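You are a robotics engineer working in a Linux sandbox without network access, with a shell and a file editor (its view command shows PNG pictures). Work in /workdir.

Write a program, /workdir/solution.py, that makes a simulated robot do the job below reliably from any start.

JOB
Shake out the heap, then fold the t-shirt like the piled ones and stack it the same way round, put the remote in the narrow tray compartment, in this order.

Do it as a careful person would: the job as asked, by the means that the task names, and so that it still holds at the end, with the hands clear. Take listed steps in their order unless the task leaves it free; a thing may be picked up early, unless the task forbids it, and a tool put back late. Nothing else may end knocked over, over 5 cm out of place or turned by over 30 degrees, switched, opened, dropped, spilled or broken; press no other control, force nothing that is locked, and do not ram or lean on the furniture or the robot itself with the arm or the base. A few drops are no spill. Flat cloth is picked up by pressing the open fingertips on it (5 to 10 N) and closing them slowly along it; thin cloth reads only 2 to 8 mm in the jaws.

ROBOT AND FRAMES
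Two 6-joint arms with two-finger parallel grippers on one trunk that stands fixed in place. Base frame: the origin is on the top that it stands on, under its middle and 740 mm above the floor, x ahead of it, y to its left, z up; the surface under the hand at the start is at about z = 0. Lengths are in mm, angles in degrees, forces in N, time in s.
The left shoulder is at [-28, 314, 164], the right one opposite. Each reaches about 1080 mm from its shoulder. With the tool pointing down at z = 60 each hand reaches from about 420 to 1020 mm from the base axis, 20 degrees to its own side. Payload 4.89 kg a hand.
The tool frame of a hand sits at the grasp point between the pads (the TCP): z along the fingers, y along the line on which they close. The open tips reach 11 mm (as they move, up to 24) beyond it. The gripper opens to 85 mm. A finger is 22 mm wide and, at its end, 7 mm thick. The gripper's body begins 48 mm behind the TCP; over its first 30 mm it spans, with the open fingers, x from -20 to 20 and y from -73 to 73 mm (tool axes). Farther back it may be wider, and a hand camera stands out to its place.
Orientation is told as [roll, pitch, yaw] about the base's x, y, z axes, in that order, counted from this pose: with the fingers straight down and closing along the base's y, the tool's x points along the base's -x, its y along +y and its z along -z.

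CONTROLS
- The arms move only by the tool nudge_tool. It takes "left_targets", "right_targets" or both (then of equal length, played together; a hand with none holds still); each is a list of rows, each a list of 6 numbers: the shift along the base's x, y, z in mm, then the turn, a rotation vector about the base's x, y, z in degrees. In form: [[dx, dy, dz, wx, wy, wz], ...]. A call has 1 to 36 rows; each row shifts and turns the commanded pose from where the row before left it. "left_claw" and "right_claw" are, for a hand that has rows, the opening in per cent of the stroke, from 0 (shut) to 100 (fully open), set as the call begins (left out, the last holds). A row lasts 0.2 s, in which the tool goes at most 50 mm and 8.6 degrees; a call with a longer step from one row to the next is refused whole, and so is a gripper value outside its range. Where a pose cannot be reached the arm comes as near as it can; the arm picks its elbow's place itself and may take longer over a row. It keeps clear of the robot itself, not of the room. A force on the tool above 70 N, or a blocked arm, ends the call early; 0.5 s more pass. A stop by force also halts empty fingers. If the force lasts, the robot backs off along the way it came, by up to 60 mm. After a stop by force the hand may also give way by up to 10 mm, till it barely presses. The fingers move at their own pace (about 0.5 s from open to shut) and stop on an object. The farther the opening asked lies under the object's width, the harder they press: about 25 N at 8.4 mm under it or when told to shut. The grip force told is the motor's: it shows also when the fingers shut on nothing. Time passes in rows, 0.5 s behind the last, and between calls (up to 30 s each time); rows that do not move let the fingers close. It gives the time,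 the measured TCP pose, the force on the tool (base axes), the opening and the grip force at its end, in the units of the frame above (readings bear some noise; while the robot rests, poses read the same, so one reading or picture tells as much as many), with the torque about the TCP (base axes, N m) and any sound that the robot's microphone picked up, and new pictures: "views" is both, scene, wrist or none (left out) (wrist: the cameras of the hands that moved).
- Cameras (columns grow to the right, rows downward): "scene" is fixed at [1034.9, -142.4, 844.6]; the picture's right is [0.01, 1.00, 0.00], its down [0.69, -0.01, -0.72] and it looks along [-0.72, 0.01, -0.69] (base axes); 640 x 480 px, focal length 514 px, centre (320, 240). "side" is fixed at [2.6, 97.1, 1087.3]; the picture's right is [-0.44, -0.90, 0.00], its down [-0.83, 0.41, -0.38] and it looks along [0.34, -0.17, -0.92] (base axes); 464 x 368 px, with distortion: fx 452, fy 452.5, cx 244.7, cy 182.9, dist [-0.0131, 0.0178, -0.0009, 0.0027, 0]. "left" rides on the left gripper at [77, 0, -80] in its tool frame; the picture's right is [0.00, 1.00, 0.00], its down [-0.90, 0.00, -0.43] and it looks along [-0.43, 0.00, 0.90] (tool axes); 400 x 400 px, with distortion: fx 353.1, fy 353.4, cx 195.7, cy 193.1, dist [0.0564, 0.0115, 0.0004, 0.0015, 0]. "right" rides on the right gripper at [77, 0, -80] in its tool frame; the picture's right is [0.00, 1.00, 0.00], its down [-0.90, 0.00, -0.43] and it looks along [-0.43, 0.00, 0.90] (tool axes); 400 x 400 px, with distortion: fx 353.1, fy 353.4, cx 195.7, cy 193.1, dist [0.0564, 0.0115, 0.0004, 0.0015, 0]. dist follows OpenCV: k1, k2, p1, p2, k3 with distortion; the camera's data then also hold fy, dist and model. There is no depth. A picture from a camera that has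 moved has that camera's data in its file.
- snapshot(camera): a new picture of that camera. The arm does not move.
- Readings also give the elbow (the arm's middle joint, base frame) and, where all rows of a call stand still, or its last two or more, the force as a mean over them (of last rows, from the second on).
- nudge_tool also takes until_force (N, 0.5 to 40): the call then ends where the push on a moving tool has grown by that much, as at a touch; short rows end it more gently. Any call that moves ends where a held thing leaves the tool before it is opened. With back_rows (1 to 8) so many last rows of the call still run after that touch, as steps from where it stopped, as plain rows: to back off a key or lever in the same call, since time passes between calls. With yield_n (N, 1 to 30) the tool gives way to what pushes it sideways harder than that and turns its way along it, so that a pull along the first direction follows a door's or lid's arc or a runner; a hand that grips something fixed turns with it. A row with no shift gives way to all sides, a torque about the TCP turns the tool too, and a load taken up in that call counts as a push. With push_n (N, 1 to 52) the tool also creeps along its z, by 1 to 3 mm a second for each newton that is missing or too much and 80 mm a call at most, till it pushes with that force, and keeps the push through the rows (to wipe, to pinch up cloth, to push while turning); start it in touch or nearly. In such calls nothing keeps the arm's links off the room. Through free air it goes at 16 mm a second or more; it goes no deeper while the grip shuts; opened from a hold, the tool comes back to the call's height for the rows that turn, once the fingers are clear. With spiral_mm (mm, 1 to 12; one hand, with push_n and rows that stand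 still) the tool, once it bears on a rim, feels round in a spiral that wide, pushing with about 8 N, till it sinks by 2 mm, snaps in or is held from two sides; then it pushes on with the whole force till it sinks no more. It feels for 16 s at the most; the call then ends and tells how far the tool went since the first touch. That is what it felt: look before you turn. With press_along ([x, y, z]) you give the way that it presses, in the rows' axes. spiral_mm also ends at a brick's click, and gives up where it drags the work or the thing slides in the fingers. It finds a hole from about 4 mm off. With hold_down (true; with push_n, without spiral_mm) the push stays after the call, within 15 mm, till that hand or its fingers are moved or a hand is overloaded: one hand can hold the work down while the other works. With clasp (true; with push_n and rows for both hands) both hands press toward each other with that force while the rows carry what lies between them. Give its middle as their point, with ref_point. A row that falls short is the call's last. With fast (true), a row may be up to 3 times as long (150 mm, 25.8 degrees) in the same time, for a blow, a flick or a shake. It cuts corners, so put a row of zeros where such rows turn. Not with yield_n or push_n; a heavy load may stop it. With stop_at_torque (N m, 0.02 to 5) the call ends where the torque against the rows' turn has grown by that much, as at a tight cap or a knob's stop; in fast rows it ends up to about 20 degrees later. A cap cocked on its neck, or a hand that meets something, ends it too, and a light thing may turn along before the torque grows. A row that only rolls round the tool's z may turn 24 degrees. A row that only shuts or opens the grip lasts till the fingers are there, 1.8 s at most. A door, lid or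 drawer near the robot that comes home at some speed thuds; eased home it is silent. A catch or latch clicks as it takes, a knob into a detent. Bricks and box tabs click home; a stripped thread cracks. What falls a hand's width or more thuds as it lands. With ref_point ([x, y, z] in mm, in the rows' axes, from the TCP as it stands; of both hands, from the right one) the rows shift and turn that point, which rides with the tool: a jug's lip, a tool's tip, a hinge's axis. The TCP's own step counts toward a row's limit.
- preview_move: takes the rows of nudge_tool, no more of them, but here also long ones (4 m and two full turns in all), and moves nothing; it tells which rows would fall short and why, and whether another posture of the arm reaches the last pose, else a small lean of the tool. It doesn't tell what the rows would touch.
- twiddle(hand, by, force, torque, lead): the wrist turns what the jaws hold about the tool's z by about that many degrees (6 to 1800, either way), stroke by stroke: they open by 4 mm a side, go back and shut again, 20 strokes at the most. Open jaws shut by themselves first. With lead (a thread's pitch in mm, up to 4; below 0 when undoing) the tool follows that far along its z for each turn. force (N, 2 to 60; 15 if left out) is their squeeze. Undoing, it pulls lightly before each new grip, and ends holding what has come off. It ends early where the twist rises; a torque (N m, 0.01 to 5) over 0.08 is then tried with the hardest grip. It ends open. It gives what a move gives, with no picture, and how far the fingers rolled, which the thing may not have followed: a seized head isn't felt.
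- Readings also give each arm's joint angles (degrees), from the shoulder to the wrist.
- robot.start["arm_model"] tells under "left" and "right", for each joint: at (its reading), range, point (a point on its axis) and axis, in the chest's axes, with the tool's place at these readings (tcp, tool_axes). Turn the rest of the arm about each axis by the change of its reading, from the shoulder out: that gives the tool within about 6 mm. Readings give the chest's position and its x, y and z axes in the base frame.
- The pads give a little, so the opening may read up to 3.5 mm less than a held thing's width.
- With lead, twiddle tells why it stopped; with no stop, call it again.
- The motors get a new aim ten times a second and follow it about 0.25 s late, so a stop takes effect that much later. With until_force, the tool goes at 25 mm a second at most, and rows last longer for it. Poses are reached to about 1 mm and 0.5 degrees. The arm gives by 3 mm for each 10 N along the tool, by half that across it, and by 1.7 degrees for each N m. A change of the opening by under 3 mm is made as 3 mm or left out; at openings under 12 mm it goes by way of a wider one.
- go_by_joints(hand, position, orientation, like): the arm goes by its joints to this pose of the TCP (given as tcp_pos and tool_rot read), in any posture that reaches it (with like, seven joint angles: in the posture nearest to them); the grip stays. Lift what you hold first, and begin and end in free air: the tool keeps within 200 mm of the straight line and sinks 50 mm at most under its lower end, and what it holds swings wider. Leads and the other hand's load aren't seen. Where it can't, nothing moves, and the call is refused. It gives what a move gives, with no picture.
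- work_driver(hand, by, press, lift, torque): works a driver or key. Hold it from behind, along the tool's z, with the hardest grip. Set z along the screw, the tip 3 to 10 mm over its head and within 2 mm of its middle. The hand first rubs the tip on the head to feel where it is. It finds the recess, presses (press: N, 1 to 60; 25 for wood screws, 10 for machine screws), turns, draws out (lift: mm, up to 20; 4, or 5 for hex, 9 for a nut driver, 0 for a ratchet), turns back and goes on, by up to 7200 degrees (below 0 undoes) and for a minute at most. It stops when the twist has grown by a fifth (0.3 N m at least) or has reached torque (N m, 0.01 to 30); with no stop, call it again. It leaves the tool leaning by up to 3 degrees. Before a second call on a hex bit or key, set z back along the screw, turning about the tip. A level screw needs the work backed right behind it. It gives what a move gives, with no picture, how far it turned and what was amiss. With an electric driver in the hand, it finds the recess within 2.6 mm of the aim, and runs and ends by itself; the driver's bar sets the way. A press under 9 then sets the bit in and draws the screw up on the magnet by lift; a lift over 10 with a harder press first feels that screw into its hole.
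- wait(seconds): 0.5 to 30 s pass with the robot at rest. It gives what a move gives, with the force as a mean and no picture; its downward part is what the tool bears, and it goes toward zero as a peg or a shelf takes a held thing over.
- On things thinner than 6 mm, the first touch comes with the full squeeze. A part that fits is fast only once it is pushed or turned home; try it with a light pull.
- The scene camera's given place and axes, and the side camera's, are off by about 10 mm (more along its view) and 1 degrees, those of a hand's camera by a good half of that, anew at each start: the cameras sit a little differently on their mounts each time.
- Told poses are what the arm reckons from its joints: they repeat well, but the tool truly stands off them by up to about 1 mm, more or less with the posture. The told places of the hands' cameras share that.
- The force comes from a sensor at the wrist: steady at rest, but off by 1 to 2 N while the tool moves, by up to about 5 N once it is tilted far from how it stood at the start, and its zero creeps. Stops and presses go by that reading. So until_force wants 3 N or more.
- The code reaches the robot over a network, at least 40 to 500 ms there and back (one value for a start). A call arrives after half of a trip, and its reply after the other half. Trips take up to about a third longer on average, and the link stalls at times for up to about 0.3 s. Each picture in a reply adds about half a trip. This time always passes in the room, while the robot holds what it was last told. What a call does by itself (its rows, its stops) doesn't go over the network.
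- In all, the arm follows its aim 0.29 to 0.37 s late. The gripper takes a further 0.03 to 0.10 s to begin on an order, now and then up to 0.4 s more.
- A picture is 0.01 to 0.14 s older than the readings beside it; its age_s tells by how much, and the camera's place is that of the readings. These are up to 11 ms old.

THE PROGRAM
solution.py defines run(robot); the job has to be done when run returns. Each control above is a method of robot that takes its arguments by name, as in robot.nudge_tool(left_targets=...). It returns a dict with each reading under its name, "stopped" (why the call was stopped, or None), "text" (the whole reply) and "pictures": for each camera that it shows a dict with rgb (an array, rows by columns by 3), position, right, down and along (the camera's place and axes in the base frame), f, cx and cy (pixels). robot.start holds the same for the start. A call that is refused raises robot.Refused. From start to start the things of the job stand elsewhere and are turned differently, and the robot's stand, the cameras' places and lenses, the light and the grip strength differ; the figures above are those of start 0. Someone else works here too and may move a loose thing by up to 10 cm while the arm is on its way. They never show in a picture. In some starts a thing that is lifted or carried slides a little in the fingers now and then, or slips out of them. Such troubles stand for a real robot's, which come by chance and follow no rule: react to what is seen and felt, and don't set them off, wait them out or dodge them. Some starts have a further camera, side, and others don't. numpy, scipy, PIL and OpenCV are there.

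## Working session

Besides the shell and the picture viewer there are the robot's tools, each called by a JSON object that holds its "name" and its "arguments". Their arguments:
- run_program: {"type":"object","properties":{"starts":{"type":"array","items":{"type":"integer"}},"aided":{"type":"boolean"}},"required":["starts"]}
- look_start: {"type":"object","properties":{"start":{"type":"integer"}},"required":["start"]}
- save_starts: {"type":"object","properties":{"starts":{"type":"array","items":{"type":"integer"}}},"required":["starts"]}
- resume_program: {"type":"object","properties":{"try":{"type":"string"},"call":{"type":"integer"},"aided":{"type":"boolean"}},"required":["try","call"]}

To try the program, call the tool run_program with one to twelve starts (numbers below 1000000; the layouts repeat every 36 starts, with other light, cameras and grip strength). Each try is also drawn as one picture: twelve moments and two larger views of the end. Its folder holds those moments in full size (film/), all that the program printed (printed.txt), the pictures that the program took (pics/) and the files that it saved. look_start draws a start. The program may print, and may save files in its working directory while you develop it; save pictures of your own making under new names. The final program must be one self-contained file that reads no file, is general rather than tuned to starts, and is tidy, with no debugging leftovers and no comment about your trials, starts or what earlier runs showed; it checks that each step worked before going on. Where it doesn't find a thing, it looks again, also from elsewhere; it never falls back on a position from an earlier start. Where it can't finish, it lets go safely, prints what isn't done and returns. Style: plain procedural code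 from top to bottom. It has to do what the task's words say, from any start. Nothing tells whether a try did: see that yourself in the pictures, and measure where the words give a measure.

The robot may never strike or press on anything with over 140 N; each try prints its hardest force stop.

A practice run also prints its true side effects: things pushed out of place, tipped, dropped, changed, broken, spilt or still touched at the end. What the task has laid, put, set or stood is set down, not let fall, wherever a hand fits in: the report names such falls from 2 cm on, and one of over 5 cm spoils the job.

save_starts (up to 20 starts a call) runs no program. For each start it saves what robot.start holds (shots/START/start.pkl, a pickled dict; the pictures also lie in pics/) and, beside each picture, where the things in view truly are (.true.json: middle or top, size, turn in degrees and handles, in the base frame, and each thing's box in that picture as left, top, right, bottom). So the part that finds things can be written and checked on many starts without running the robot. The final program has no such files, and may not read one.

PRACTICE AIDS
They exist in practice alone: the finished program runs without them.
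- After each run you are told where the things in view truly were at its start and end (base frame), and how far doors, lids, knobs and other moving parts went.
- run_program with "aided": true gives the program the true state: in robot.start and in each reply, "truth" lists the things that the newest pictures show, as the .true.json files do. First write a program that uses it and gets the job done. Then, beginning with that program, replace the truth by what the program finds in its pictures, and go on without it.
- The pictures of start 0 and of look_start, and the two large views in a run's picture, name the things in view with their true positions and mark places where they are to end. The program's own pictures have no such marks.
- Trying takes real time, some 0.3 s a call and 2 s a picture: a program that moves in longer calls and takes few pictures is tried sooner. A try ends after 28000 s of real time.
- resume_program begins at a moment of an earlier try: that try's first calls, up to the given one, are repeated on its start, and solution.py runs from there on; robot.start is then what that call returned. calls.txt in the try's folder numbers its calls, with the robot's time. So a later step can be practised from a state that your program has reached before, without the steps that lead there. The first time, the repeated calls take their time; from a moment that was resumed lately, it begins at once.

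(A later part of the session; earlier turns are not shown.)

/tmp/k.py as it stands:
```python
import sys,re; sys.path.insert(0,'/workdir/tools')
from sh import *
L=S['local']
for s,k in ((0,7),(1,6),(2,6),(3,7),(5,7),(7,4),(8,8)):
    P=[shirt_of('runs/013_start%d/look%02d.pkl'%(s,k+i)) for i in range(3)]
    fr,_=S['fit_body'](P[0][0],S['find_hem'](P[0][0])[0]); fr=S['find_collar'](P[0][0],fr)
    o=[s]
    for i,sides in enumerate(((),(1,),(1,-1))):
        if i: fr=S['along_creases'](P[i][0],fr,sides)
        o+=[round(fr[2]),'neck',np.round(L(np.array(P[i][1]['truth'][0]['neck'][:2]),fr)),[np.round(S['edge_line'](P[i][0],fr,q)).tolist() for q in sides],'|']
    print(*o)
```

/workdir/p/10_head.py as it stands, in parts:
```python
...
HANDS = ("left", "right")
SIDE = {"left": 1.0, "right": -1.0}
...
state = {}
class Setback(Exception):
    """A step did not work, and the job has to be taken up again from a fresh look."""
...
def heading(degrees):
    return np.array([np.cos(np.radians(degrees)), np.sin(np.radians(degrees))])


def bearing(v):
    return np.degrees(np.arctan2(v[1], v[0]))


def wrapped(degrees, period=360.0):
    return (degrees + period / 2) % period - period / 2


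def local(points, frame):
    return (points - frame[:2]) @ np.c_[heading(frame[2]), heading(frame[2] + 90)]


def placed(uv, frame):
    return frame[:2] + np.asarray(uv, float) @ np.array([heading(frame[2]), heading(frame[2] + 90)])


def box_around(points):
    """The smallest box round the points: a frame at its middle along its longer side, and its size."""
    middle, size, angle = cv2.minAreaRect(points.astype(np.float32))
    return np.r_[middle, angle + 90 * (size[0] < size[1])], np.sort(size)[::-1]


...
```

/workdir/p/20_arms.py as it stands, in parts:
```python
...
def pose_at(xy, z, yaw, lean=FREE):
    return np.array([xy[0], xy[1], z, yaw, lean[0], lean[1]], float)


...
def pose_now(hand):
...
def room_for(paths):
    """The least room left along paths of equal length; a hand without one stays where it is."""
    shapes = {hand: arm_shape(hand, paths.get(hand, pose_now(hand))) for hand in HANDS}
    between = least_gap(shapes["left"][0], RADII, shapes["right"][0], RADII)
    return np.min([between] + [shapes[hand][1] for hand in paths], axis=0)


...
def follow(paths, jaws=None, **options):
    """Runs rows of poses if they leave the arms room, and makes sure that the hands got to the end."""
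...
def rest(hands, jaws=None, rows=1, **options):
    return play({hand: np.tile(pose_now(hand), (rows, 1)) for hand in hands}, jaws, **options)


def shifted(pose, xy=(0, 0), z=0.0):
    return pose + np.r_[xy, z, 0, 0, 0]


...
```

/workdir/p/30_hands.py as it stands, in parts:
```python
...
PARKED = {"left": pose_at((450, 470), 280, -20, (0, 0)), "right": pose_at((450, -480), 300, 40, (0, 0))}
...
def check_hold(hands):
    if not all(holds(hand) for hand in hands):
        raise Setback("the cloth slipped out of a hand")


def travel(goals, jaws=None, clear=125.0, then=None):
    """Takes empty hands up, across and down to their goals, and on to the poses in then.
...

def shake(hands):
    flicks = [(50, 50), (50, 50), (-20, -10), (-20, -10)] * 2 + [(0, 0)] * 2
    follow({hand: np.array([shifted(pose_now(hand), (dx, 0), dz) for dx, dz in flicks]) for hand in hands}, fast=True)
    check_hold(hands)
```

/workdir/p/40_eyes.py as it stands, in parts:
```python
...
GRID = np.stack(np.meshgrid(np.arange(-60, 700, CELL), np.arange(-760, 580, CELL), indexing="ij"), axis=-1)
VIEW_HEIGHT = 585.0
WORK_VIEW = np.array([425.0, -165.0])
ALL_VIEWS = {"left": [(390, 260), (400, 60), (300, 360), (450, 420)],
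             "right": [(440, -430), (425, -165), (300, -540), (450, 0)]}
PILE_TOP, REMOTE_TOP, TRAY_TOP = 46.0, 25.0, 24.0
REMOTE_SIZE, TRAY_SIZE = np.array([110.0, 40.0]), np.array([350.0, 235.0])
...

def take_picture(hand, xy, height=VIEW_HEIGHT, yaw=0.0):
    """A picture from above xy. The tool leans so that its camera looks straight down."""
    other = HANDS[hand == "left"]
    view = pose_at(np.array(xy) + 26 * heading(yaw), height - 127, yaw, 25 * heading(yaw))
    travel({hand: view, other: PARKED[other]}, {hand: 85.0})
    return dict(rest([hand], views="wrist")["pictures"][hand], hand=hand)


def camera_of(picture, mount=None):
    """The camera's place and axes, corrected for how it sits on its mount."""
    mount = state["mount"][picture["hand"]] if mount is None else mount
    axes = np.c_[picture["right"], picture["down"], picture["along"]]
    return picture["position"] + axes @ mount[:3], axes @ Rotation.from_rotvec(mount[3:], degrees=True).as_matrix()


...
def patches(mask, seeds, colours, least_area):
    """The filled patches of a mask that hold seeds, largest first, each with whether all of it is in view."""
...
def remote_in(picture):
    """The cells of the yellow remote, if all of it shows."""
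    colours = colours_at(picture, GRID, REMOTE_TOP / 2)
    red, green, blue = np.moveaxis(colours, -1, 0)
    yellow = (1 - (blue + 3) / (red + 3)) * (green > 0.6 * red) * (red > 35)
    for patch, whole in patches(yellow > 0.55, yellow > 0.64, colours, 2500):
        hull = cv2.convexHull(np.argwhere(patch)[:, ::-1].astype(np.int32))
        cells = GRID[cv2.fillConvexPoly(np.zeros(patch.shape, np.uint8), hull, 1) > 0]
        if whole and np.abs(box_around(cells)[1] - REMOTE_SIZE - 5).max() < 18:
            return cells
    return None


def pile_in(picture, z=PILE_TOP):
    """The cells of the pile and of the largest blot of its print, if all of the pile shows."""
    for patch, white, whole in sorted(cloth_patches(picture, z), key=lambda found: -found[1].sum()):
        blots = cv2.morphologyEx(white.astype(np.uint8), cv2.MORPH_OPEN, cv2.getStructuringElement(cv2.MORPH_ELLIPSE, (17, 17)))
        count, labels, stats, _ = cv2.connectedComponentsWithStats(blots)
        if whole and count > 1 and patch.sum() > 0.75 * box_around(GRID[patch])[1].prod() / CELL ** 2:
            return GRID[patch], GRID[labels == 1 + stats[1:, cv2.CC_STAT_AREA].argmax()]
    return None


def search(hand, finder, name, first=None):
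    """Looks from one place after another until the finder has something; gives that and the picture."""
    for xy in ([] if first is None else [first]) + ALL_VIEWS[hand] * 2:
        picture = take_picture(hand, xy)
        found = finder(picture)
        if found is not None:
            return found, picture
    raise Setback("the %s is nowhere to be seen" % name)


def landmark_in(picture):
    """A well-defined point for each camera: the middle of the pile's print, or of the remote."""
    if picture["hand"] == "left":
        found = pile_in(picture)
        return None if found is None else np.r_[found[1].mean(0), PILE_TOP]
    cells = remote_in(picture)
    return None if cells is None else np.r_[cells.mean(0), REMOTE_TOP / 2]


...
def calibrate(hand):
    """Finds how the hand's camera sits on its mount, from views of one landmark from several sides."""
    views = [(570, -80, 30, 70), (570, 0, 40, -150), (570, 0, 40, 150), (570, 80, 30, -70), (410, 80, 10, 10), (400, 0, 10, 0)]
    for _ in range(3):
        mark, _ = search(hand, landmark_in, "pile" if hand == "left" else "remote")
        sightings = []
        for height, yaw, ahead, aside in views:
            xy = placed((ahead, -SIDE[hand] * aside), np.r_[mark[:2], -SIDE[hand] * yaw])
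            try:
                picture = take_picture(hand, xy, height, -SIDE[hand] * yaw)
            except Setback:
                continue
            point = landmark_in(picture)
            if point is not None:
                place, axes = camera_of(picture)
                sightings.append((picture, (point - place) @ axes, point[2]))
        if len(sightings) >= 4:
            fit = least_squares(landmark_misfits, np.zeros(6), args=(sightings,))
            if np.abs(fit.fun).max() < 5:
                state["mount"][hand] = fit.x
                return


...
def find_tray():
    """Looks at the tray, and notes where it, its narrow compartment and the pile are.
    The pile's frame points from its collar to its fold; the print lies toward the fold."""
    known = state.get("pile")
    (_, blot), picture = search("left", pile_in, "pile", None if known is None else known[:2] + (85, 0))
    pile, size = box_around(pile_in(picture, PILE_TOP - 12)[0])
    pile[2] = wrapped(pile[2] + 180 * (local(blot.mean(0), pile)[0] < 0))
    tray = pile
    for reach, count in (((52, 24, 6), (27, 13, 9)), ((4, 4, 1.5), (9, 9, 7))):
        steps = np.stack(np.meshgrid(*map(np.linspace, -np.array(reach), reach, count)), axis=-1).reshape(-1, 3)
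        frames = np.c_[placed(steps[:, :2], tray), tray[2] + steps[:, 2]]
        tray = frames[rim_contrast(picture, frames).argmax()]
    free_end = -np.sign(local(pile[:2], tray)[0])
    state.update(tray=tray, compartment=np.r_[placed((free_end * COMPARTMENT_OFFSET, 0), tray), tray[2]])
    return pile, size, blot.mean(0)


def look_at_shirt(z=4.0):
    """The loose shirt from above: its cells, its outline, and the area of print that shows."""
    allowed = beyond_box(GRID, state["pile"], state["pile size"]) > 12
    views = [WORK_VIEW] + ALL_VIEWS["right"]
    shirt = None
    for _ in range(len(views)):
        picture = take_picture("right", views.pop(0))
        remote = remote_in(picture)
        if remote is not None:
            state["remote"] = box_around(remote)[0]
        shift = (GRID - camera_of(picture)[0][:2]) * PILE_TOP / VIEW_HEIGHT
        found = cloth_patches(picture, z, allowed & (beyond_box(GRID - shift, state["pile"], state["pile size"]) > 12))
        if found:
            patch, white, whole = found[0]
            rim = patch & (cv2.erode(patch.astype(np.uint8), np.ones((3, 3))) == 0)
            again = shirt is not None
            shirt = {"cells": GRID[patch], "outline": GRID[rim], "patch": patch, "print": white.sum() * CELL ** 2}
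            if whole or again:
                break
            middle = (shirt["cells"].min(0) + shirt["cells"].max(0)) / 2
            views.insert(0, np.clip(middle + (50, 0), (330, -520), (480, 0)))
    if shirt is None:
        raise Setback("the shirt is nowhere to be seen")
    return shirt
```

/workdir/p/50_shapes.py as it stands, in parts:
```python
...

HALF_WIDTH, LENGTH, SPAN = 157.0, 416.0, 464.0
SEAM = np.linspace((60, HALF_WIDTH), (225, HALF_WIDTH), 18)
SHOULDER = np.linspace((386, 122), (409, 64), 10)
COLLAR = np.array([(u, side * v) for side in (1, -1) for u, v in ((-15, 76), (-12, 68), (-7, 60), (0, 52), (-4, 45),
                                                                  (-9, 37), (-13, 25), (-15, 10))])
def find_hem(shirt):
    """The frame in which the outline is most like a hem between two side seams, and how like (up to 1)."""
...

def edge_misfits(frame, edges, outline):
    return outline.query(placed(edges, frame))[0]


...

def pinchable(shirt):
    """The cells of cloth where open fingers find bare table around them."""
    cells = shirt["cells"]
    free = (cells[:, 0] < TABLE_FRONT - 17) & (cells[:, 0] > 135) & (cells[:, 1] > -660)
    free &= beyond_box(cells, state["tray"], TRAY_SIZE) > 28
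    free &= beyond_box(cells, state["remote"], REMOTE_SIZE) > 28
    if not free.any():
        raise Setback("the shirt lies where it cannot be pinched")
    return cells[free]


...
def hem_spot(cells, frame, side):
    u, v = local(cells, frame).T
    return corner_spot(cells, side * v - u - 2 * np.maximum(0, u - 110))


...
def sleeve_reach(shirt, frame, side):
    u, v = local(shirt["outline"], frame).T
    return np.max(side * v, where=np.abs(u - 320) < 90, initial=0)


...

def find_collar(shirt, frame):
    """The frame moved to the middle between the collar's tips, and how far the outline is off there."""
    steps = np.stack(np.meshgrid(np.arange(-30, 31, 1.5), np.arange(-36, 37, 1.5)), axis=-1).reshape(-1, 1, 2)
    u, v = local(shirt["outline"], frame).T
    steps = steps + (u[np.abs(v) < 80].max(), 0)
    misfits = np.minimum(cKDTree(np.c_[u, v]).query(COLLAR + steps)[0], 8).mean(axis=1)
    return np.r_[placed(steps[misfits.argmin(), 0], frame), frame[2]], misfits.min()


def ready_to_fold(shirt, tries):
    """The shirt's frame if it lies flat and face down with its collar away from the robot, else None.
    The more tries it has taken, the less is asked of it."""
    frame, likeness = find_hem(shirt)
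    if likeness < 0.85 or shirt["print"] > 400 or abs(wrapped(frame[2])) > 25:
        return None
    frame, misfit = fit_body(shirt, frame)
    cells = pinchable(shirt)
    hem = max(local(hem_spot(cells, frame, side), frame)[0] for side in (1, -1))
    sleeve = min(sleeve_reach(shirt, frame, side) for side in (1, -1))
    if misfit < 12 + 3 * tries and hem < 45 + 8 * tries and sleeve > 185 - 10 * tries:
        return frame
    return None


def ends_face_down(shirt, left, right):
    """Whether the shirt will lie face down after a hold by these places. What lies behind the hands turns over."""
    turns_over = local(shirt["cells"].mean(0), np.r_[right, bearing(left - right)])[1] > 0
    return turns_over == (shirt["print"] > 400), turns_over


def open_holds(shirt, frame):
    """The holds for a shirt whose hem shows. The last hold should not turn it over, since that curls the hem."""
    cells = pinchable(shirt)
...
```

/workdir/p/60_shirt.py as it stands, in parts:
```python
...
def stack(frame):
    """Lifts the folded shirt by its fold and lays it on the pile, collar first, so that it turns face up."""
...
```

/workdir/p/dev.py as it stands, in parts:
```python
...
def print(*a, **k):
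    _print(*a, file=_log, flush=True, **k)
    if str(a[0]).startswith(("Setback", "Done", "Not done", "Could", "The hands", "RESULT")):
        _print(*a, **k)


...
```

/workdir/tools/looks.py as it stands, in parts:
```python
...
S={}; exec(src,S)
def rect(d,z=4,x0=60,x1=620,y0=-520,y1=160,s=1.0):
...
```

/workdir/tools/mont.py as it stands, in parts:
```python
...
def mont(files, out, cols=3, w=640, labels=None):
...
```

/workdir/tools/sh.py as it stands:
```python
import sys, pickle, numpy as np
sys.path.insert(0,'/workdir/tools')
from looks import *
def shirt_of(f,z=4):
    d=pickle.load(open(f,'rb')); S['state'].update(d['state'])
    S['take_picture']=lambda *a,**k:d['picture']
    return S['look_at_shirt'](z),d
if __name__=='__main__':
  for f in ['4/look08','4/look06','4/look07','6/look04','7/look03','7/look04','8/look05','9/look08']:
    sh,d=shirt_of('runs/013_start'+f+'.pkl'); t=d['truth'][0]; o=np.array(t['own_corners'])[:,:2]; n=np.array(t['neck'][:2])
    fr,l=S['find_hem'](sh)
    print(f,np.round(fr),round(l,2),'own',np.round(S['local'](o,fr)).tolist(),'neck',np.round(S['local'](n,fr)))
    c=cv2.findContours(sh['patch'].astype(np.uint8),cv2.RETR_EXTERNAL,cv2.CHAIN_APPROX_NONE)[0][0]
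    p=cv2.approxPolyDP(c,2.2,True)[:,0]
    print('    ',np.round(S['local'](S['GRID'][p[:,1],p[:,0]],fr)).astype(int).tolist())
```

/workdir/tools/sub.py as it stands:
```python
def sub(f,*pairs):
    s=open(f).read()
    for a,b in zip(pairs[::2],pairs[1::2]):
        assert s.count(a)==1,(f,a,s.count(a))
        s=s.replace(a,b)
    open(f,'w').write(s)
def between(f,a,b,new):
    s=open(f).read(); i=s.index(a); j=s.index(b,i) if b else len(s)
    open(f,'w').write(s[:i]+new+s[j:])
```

View /workdir/viz/a.png

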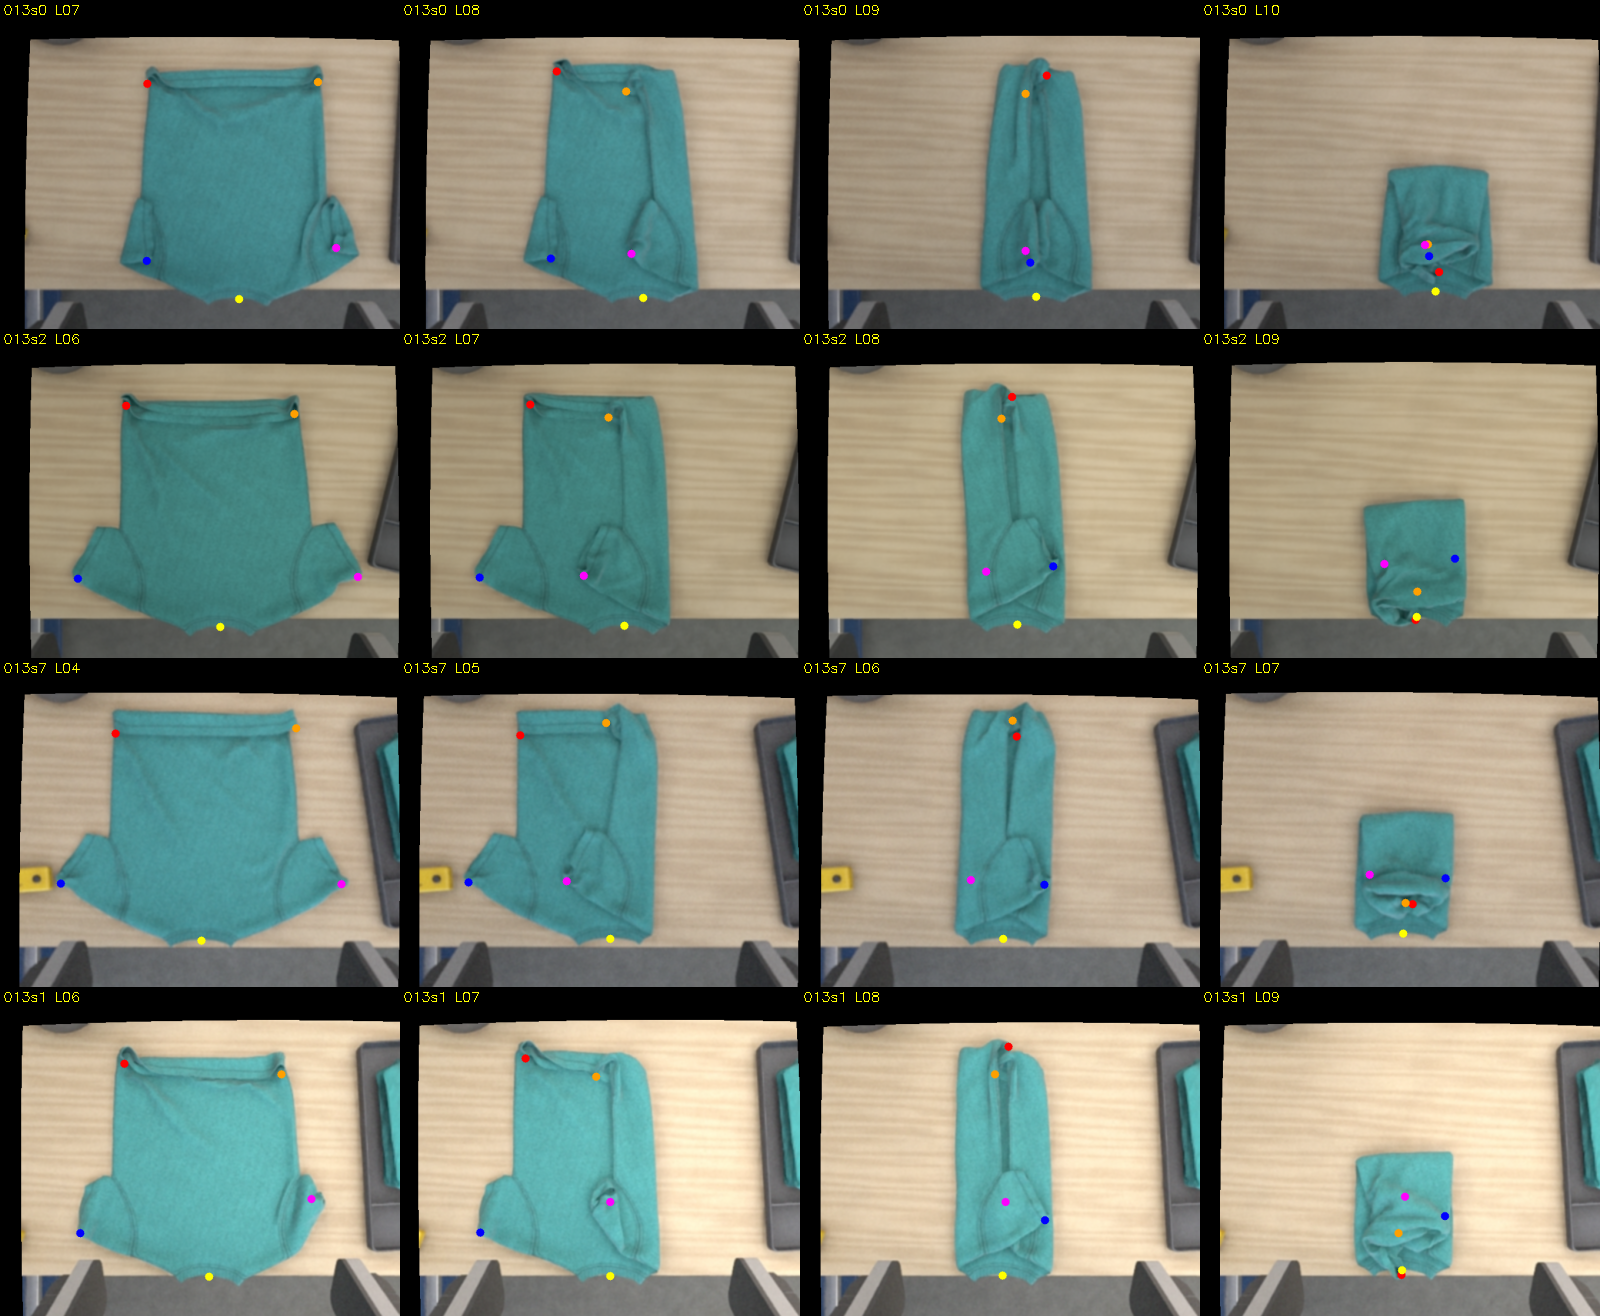

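```bash
cd /workdir && cat > /tmp/ed1.py <<'EOF'
import sys; sys.path.insert(0,'/workdir/tools')
from sub import *
between('p/30_hands.py','def shake',None,'''def shake(hands):
    """Flicks the hanging shirt up and down, along a slant that leaves the arms room."""
    for out in (50, 20, -20, -50):
        flicks = ([(out, 50)] * 2 + [(-0.4 * out, -10)] * 2) * 2 + [(0, 0)] * 2
        paths = {hand: np.array([shifted(pose_now(hand), (dx, 0), dz) for dx, dz in flicks]) for hand in hands}
        if room_for(paths).min() > 20:
            follow(paths, fast=True)
            break
    check_hold(hands)


''')
f='p/40_eyes.py'
between(f,'WORK_VIEW =','PILE_TOP,','''WORK_VIEW = ("right", (425, -165))
VIEWS = {"left": [("left", xy) for xy in ((390, 260), (400, 60), (300, 360), (450, 420))],
         "right": [("right", xy) for xy in ((440, -430), (425, -165), (300, -540), (400, -20))]}
''')
between(f,'def take_picture','def camera_of','''def take_picture(hand, xy, height=VIEW_HEIGHT, yaw=0.0):
    """A picture from above xy, or None if the arm cannot get there. The camera looks straight down."""
    other = HANDS[hand == "left"]
    view = pose_at(np.array(xy) + 26 * heading(yaw), height - 127, yaw, 25 * heading(yaw))
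    try:
        travel({hand: view, other: PARKED[other]}, {hand: 85.0})
    except Setback:
        return None
    return dict(rest([hand], views="wrist")["pictures"][hand], hand=hand)


''')
between(f,'    for patch, whole in patches(yellow','def pile_in','''    for level in (0.55, 0.49, 0.43):
        for patch, whole in patches(yellow > level, yellow > level + 0.07, colours, 2500):
            hull = cv2.convexHull(np.argwhere(patch)[:, ::-1].astype(np.int32))
            cells = GRID[cv2.fillConvexPoly(np.zeros(patch.shape, np.uint8), hull, 1) > 0]
            if whole and np.abs(box_around(cells)[1] - REMOTE_SIZE - 4).max() < 13:
                return cells
    return None


''')
between(f,'def search','def landmark_in','''def search(views, finder, name):
    """Looks from one view after another until the finder has something; gives that and the picture."""
    for view in views * 2:
        picture = take_picture(*view)
        found = None if picture is None else finder(picture)
        if found is not None:
            return found, picture
    raise Setback("the %s is nowhere to be seen" % name)


''')
sub(f,'search(hand, landmark_in,','search(VIEWS[hand], landmark_in,',
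'''            try:
                picture = take_picture(hand, xy, height, -SIDE[hand] * yaw)
            except Setback:
                continue
            point = landmark_in(picture)
''','''            picture = take_picture(hand, xy, height, -SIDE[hand] * yaw)
            point = None if picture is None else landmark_in(picture)
''',
'''    known = state.get("pile")
    (_, blot), picture = search("left", pile_in, "pile", None if known is None else known[:2] + (85, 0))
''','''    known = [("left", state["pile"][:2] + (85, 0))] if "pile" in state else []
    (_, blot), picture = search(known + VIEWS["left"], pile_in, "pile")
''')
between(f,'    views = [WORK_VIEW]','        remote = remote_in','''    views = [WORK_VIEW] + VIEWS["right"]
    shirt = None
    for _ in range(len(views)):
        picture = take_picture(*views.pop(0))
        if picture is None:
            continue
''')
sub(f,'views.insert(0, np.clip(middle + (50, 0), (330, -520), (480, 0)))','views.insert(0, ("right", np.clip(middle + (50, 0), (330, -520), (460, -20))))')

f='p/50_shapes.py'
sub(f,'HALF_WIDTH, LENGTH, SPAN = 157.0, 416.0, 464.0','HALF_WIDTH, LENGTH, SPAN = 157.0, 420.0, 476.0\nTAPER = 4.0')
between(f,'def find_collar','def ready_to_fold','''def find_collar(shirt, frame):
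    """The frame, moved so that the collar lies on its axis at the shirt's length from its origin."""
    steps = np.stack(np.meshgrid(np.arange(-15, 16, 1.5), np.arange(-36, 37, 1.5)), axis=-1).reshape(-1, 1, 2)
    u, v = local(shirt["outline"], frame).T
    steps = steps + (u[np.abs(v) < 80].max(), 0)
    misfits = np.minimum(cKDTree(np.c_[u, v]).query(COLLAR + steps)[0], 8).mean(axis=1)
    return np.r_[placed(steps[misfits.argmin(), 0] - (LENGTH, 0), frame), frame[2]]


def edge_line(shirt, frame, side, begin=70.0, end=375.0):
    """How far from the axis a straight edge on this side lies, at the begin and at the end."""
    u, v = local(shirt["outline"], frame).T
    marks = np.linspace(begin, end, 12)
    reach = np.array([np.max(side * v, where=np.abs(u - mark) < 6, initial=-np.inf) for mark in marks])
    seen = np.isfinite(reach)
    if seen.sum() < 8:
        raise Setback("the shirt has lost its shape")
    return np.polyval(np.polyfit(marks[seen], reach[seen], 1), [begin, end])


def along_creases(shirt, frame, sides):
    """The frame of a shirt that is folded on these sides: along the creases, through the collar."""
    for _ in range(2):
        frame = find_collar(shirt, frame)
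        slopes = [side * (np.diff(edge_line(shirt, frame, side))[0] - TAPER) / 305 for side in sides]
        turn = np.degrees(np.arctan(np.mean(slopes)))
        collar = placed((LENGTH, 0), frame)
        frame = np.r_[collar - LENGTH * heading(frame[2] + turn), frame[2] + turn]
    return find_collar(shirt, frame)


''')
EOF
python3 /tmp/ed1.py && python3 /tmp/k.py
```

```text
0 3 neck [409.   0.] [] | 5 neck [409.   9.] [[102.0, 106.0]] | -1 neck [409.   4.] [[76.0, 98.0], [69.0, 91.0]] |
1 7 neck [409. -22.] [] | 3 neck [407.   2.] [[85.0, 89.0]] | 1 neck [410.  -4.] [[74.0, 83.0], [74.0, 83.0]] |
2 3 neck [405.   0.] [] | 2 neck [406.   1.] [[76.0, 80.0]] | 3 neck [407.  -3.] [[78.0, 81.0], [80.0, 83.0]] |
3 2 neck [407.  -1.] [] | 6 neck [407.  -1.] [[79.0, 83.0]] | 4 neck [407.  -3.] [[69.0, 84.0], [74.0, 88.0]] |
5 7 neck [407.  -9.] [] | 10 neck [408. -13.] [[81.0, 86.0]] | 8 neck [404.  -5.] [[66.0, 93.0], [83.0, 110.0]] |
7 0 neck [412.   2.] [] | -2 neck [411.   1.] [[68.0, 72.0]] | -2 neck [411.   3.] [[77.0, 78.0], [76.0, 77.0]] |
8 2 neck [410. -13.] [] | 0 neck [411.  -8.] [[71.0, 75.0]] | 3 neck [405.   6.] [[92.0, 90.0], [56.0, 53.0]] |
```

```bash
cd /workdir && cat > tools/collar.py <<'EOF'
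import sys,re; sys.path.insert(0,'/workdir/tools')
from sh import *
L=S['local']; ims=[];lab=[]
for a in sys.argv[2:]:
    run,k=a.split(':'); k=int(k)
    for i,sides in enumerate(((),(1,),(1,-1))):
        try: sh,d=shirt_of('runs/%s/look%02d.pkl'%(run,k+i))
        except FileNotFoundError: ims.append(None);lab.append('');continue
        if i==0:
            fr,_=S['fit_body'](sh,S['find_hem'](sh)[0]); fr=S['find_collar'](sh,fr)
        else: fr=S['along_creases'](sh,fr,sides)
        x0,y0,s=100,-420,0.8
        im=rect(d,4,x0,640,y0,120,s); P=lambda p:(int((p[1]-y0)/s),int((p[0]-x0)/s))
        for c in S['placed'](S['COLLAR']+(S['LENGTH'],0),fr): cv2.circle(im,P(c),2,(0,0,255),-1)
        for v in (0,93,-93): cv2.line(im,P(S['placed']((0,v),fr)),P(S['placed']((420,v),fr)),(255,255,255),1)
        ims.append(im); lab.append('%s L%d'%(run,k+i))
mont(ims,sys.argv[1],3*(1+(len(sys.argv)>4)),330 if len(sys.argv)>4 else 520,lab)
EOF
python3 tools/collar.py viz/a.png 013_start1:6 013_start5:7
```

```text
(no output)
```

View /workdir/viz/a.png

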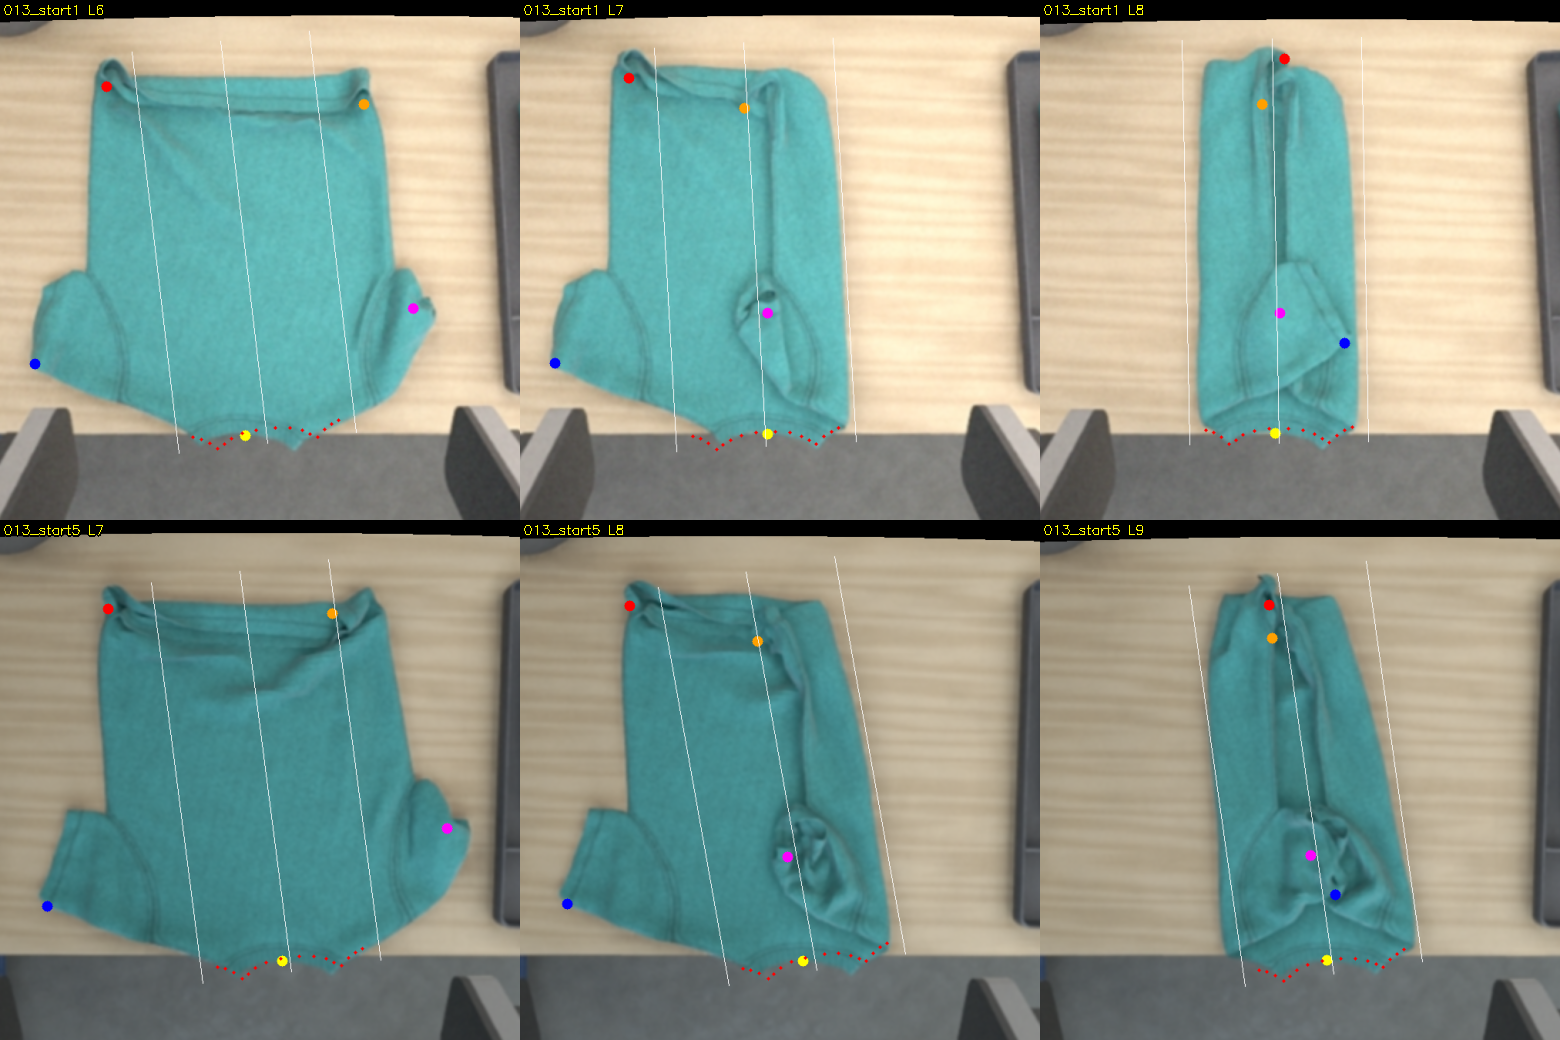

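```bash
cd /workdir && cat > /tmp/ed2.py <<'EOF'
import sys; sys.path.insert(0,'/workdir/tools')
from sub import *
f='p/50_shapes.py'
between(f,'def edge_misfits','def pinchable','')
between(f,'SEAM = ','COLLAR = ','''EDGES = np.array([(u, side * v) for side in (1, -1) for u, v in np.vstack([
    np.linspace((60, HALF_WIDTH), (225, HALF_WIDTH), 18), np.linspace((386, 122), (409, 64), 10)])])
''')
between(f,'def find_collar','def edge_line','''def find_collar(shirt, frame):
    """The middle between the collar's tips."""
    u, v = local(shirt["outline"], frame).T
    steps = np.stack(np.meshgrid(np.arange(-18, 13, 1.5), np.arange(-45, 46, 1.5)), axis=-1).reshape(-1, 2)
    places = placed(steps + (np.max(u, where=np.abs(v) < 80, initial=0), 0), frame)
    outline = cKDTree(shirt["outline"])
    misfits = [np.minimum(outline.query(places[:, None] + placed(COLLAR, np.r_[0, 0, frame[2] + turn]))[0], 8).mean(axis=1)
               for turn in (-8, -4, 0, 4, 8)]
    return places[np.min(misfits, axis=0).argmin()]


def collar_frame(collar, angle):
    return np.r_[collar - LENGTH * heading(angle), angle]


''')
between(f,'def along_creases','def ends_face_down','''def along_seams(shirt, frame):
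    """The frame of the flat shirt: from midway between its side seams through its collar."""
    for _ in range(2):
        left, right = (edge_line(shirt, frame, side, 70, 190).mean() for side in (1, -1))
        collar = find_collar(shirt, frame)
        frame = collar_frame(collar, bearing(collar - placed((130, (left - right) / 2), frame)))
    return frame


def along_creases(shirt, frame, sides):
    """The frame of a shirt that is folded on these sides: along the creases, through the collar."""
    for _ in range(2):
        frame = collar_frame(find_collar(shirt, frame), frame[2])
        slopes = [side * (np.diff(edge_line(shirt, frame, side))[0] - TAPER) / 305 for side in sides]
        frame = collar_frame(placed((LENGTH, 0), frame), frame[2] + np.degrees(np.arctan(np.mean(slopes))))
    return frame


def ready_to_fold(shirt, tries):
    """The shirt's frame if it lies flat and face down with its collar away from the robot, else None.
    The more tries it has taken, the less is asked of it."""
    frame, likeness = find_hem(shirt)
    if likeness < 0.85 or shirt["print"] > 400 or abs(wrapped(frame[2])) > 25:
        return None
    frame = along_seams(shirt, frame)
    misfit = np.percentile(cKDTree(shirt["outline"]).query(placed(EDGES, frame))[0], 88)
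    cells = pinchable(shirt)
    hem = max(local(hem_spot(cells, frame, side), frame)[0] for side in (1, -1))
    sleeve = min(sleeve_reach(shirt, frame, side) for side in (1, -1))
    if misfit < 16 + 3 * tries and hem < 50 + 8 * tries and sleeve > 185 - 10 * tries:
        return frame
    return None


''')
sub('tools/collar.py',"fr,_=S['fit_body'](sh,S['find_hem'](sh)[0]); fr=S['find_collar'](sh,fr)","fr=S['along_seams'](sh,S['find_hem'](sh)[0])")
sub('/tmp/k.py',"fr,_=S['fit_body'](P[0][0],S['find_hem'](P[0][0])[0]); fr=S['find_collar'](P[0][0],fr)","fr=S['along_seams'](P[0][0],S['find_hem'](P[0][0])[0]); print('misfit',np.percentile(S['cKDTree'](P[0][0]['outline']).query(S['placed'](S['EDGES'],fr))[0],88).round(1),[np.round(L(S['hem_spot'](S['pinchable'](P[0][0]),fr,q),fr)) for q in (1,-1)],[round(S['sleeve_reach'](P[0][0],fr,q)) for q in (1,-1)])")
EOF
python3 /tmp/ed2.py && python3 /tmp/k.py
```

```text
misfit 8.8 [array([ 27., 135.]), array([  30., -136.])] [209, 193]
0 0 neck [409.   7.] [] | 5 neck [412.   1.] [[94.0, 98.0]] | -1 neck [409.   3.] [[75.0, 97.0], [70.0, 92.0]] |
misfit 11.8 [array([ 43., 126.]), array([  30., -130.])] [200, 218]
1 2 neck [408.   1.] [] | 3 neck [410.   2.] [[85.0, 89.0]] | 1 neck [408.   2.] [[80.0, 89.0], [69.0, 77.0]] |
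misfit 5.1 [array([ 32., 138.]), array([  18., -138.])] [243, 245]
2 2 neck [405.   1.] [] | 2 neck [406.   3.] [[78.0, 82.0]] | 3 neck [407.   0.] [[82.0, 85.0], [76.0, 80.0]] |
misfit 10.3 [array([ 16., 131.]), array([   9., -129.])] [198, 217]
3 4 neck [406.  -1.] [] | 6 neck [406.   0.] [[81.0, 85.0]] | 4 neck [406.   1.] [[74.0, 88.0], [70.0, 84.0]] |
misfit 8.2 [array([ 48., 132.]), array([  11., -125.])] [209, 241]
5 7 neck [406.  -1.] [] | 10 neck [407.   3.] [[97.0, 101.0]] | 8 neck [406.   0.] [[71.0, 98.0], [78.0, 105.0]] |
misfit 5.7 [array([ 32., 144.]), array([  33., -141.])] [247, 247]
7 -1 neck [411.   1.] [] | -2 neck [413.  -1.] [[66.0, 70.0]] | -2 neck [411.   2.] [[76.0, 77.0], [76.0, 78.0]] |
misfit 10.7 [array([ 41., 138.]), array([  22., -142.])] [249, 239]
8 -1 neck [408.   2.] [] | 0 neck [408.   1.] [[82.0, 86.0]] | 3 neck [407.   4.] [[90.0, 88.0], [58.0, 55.0]] |
```

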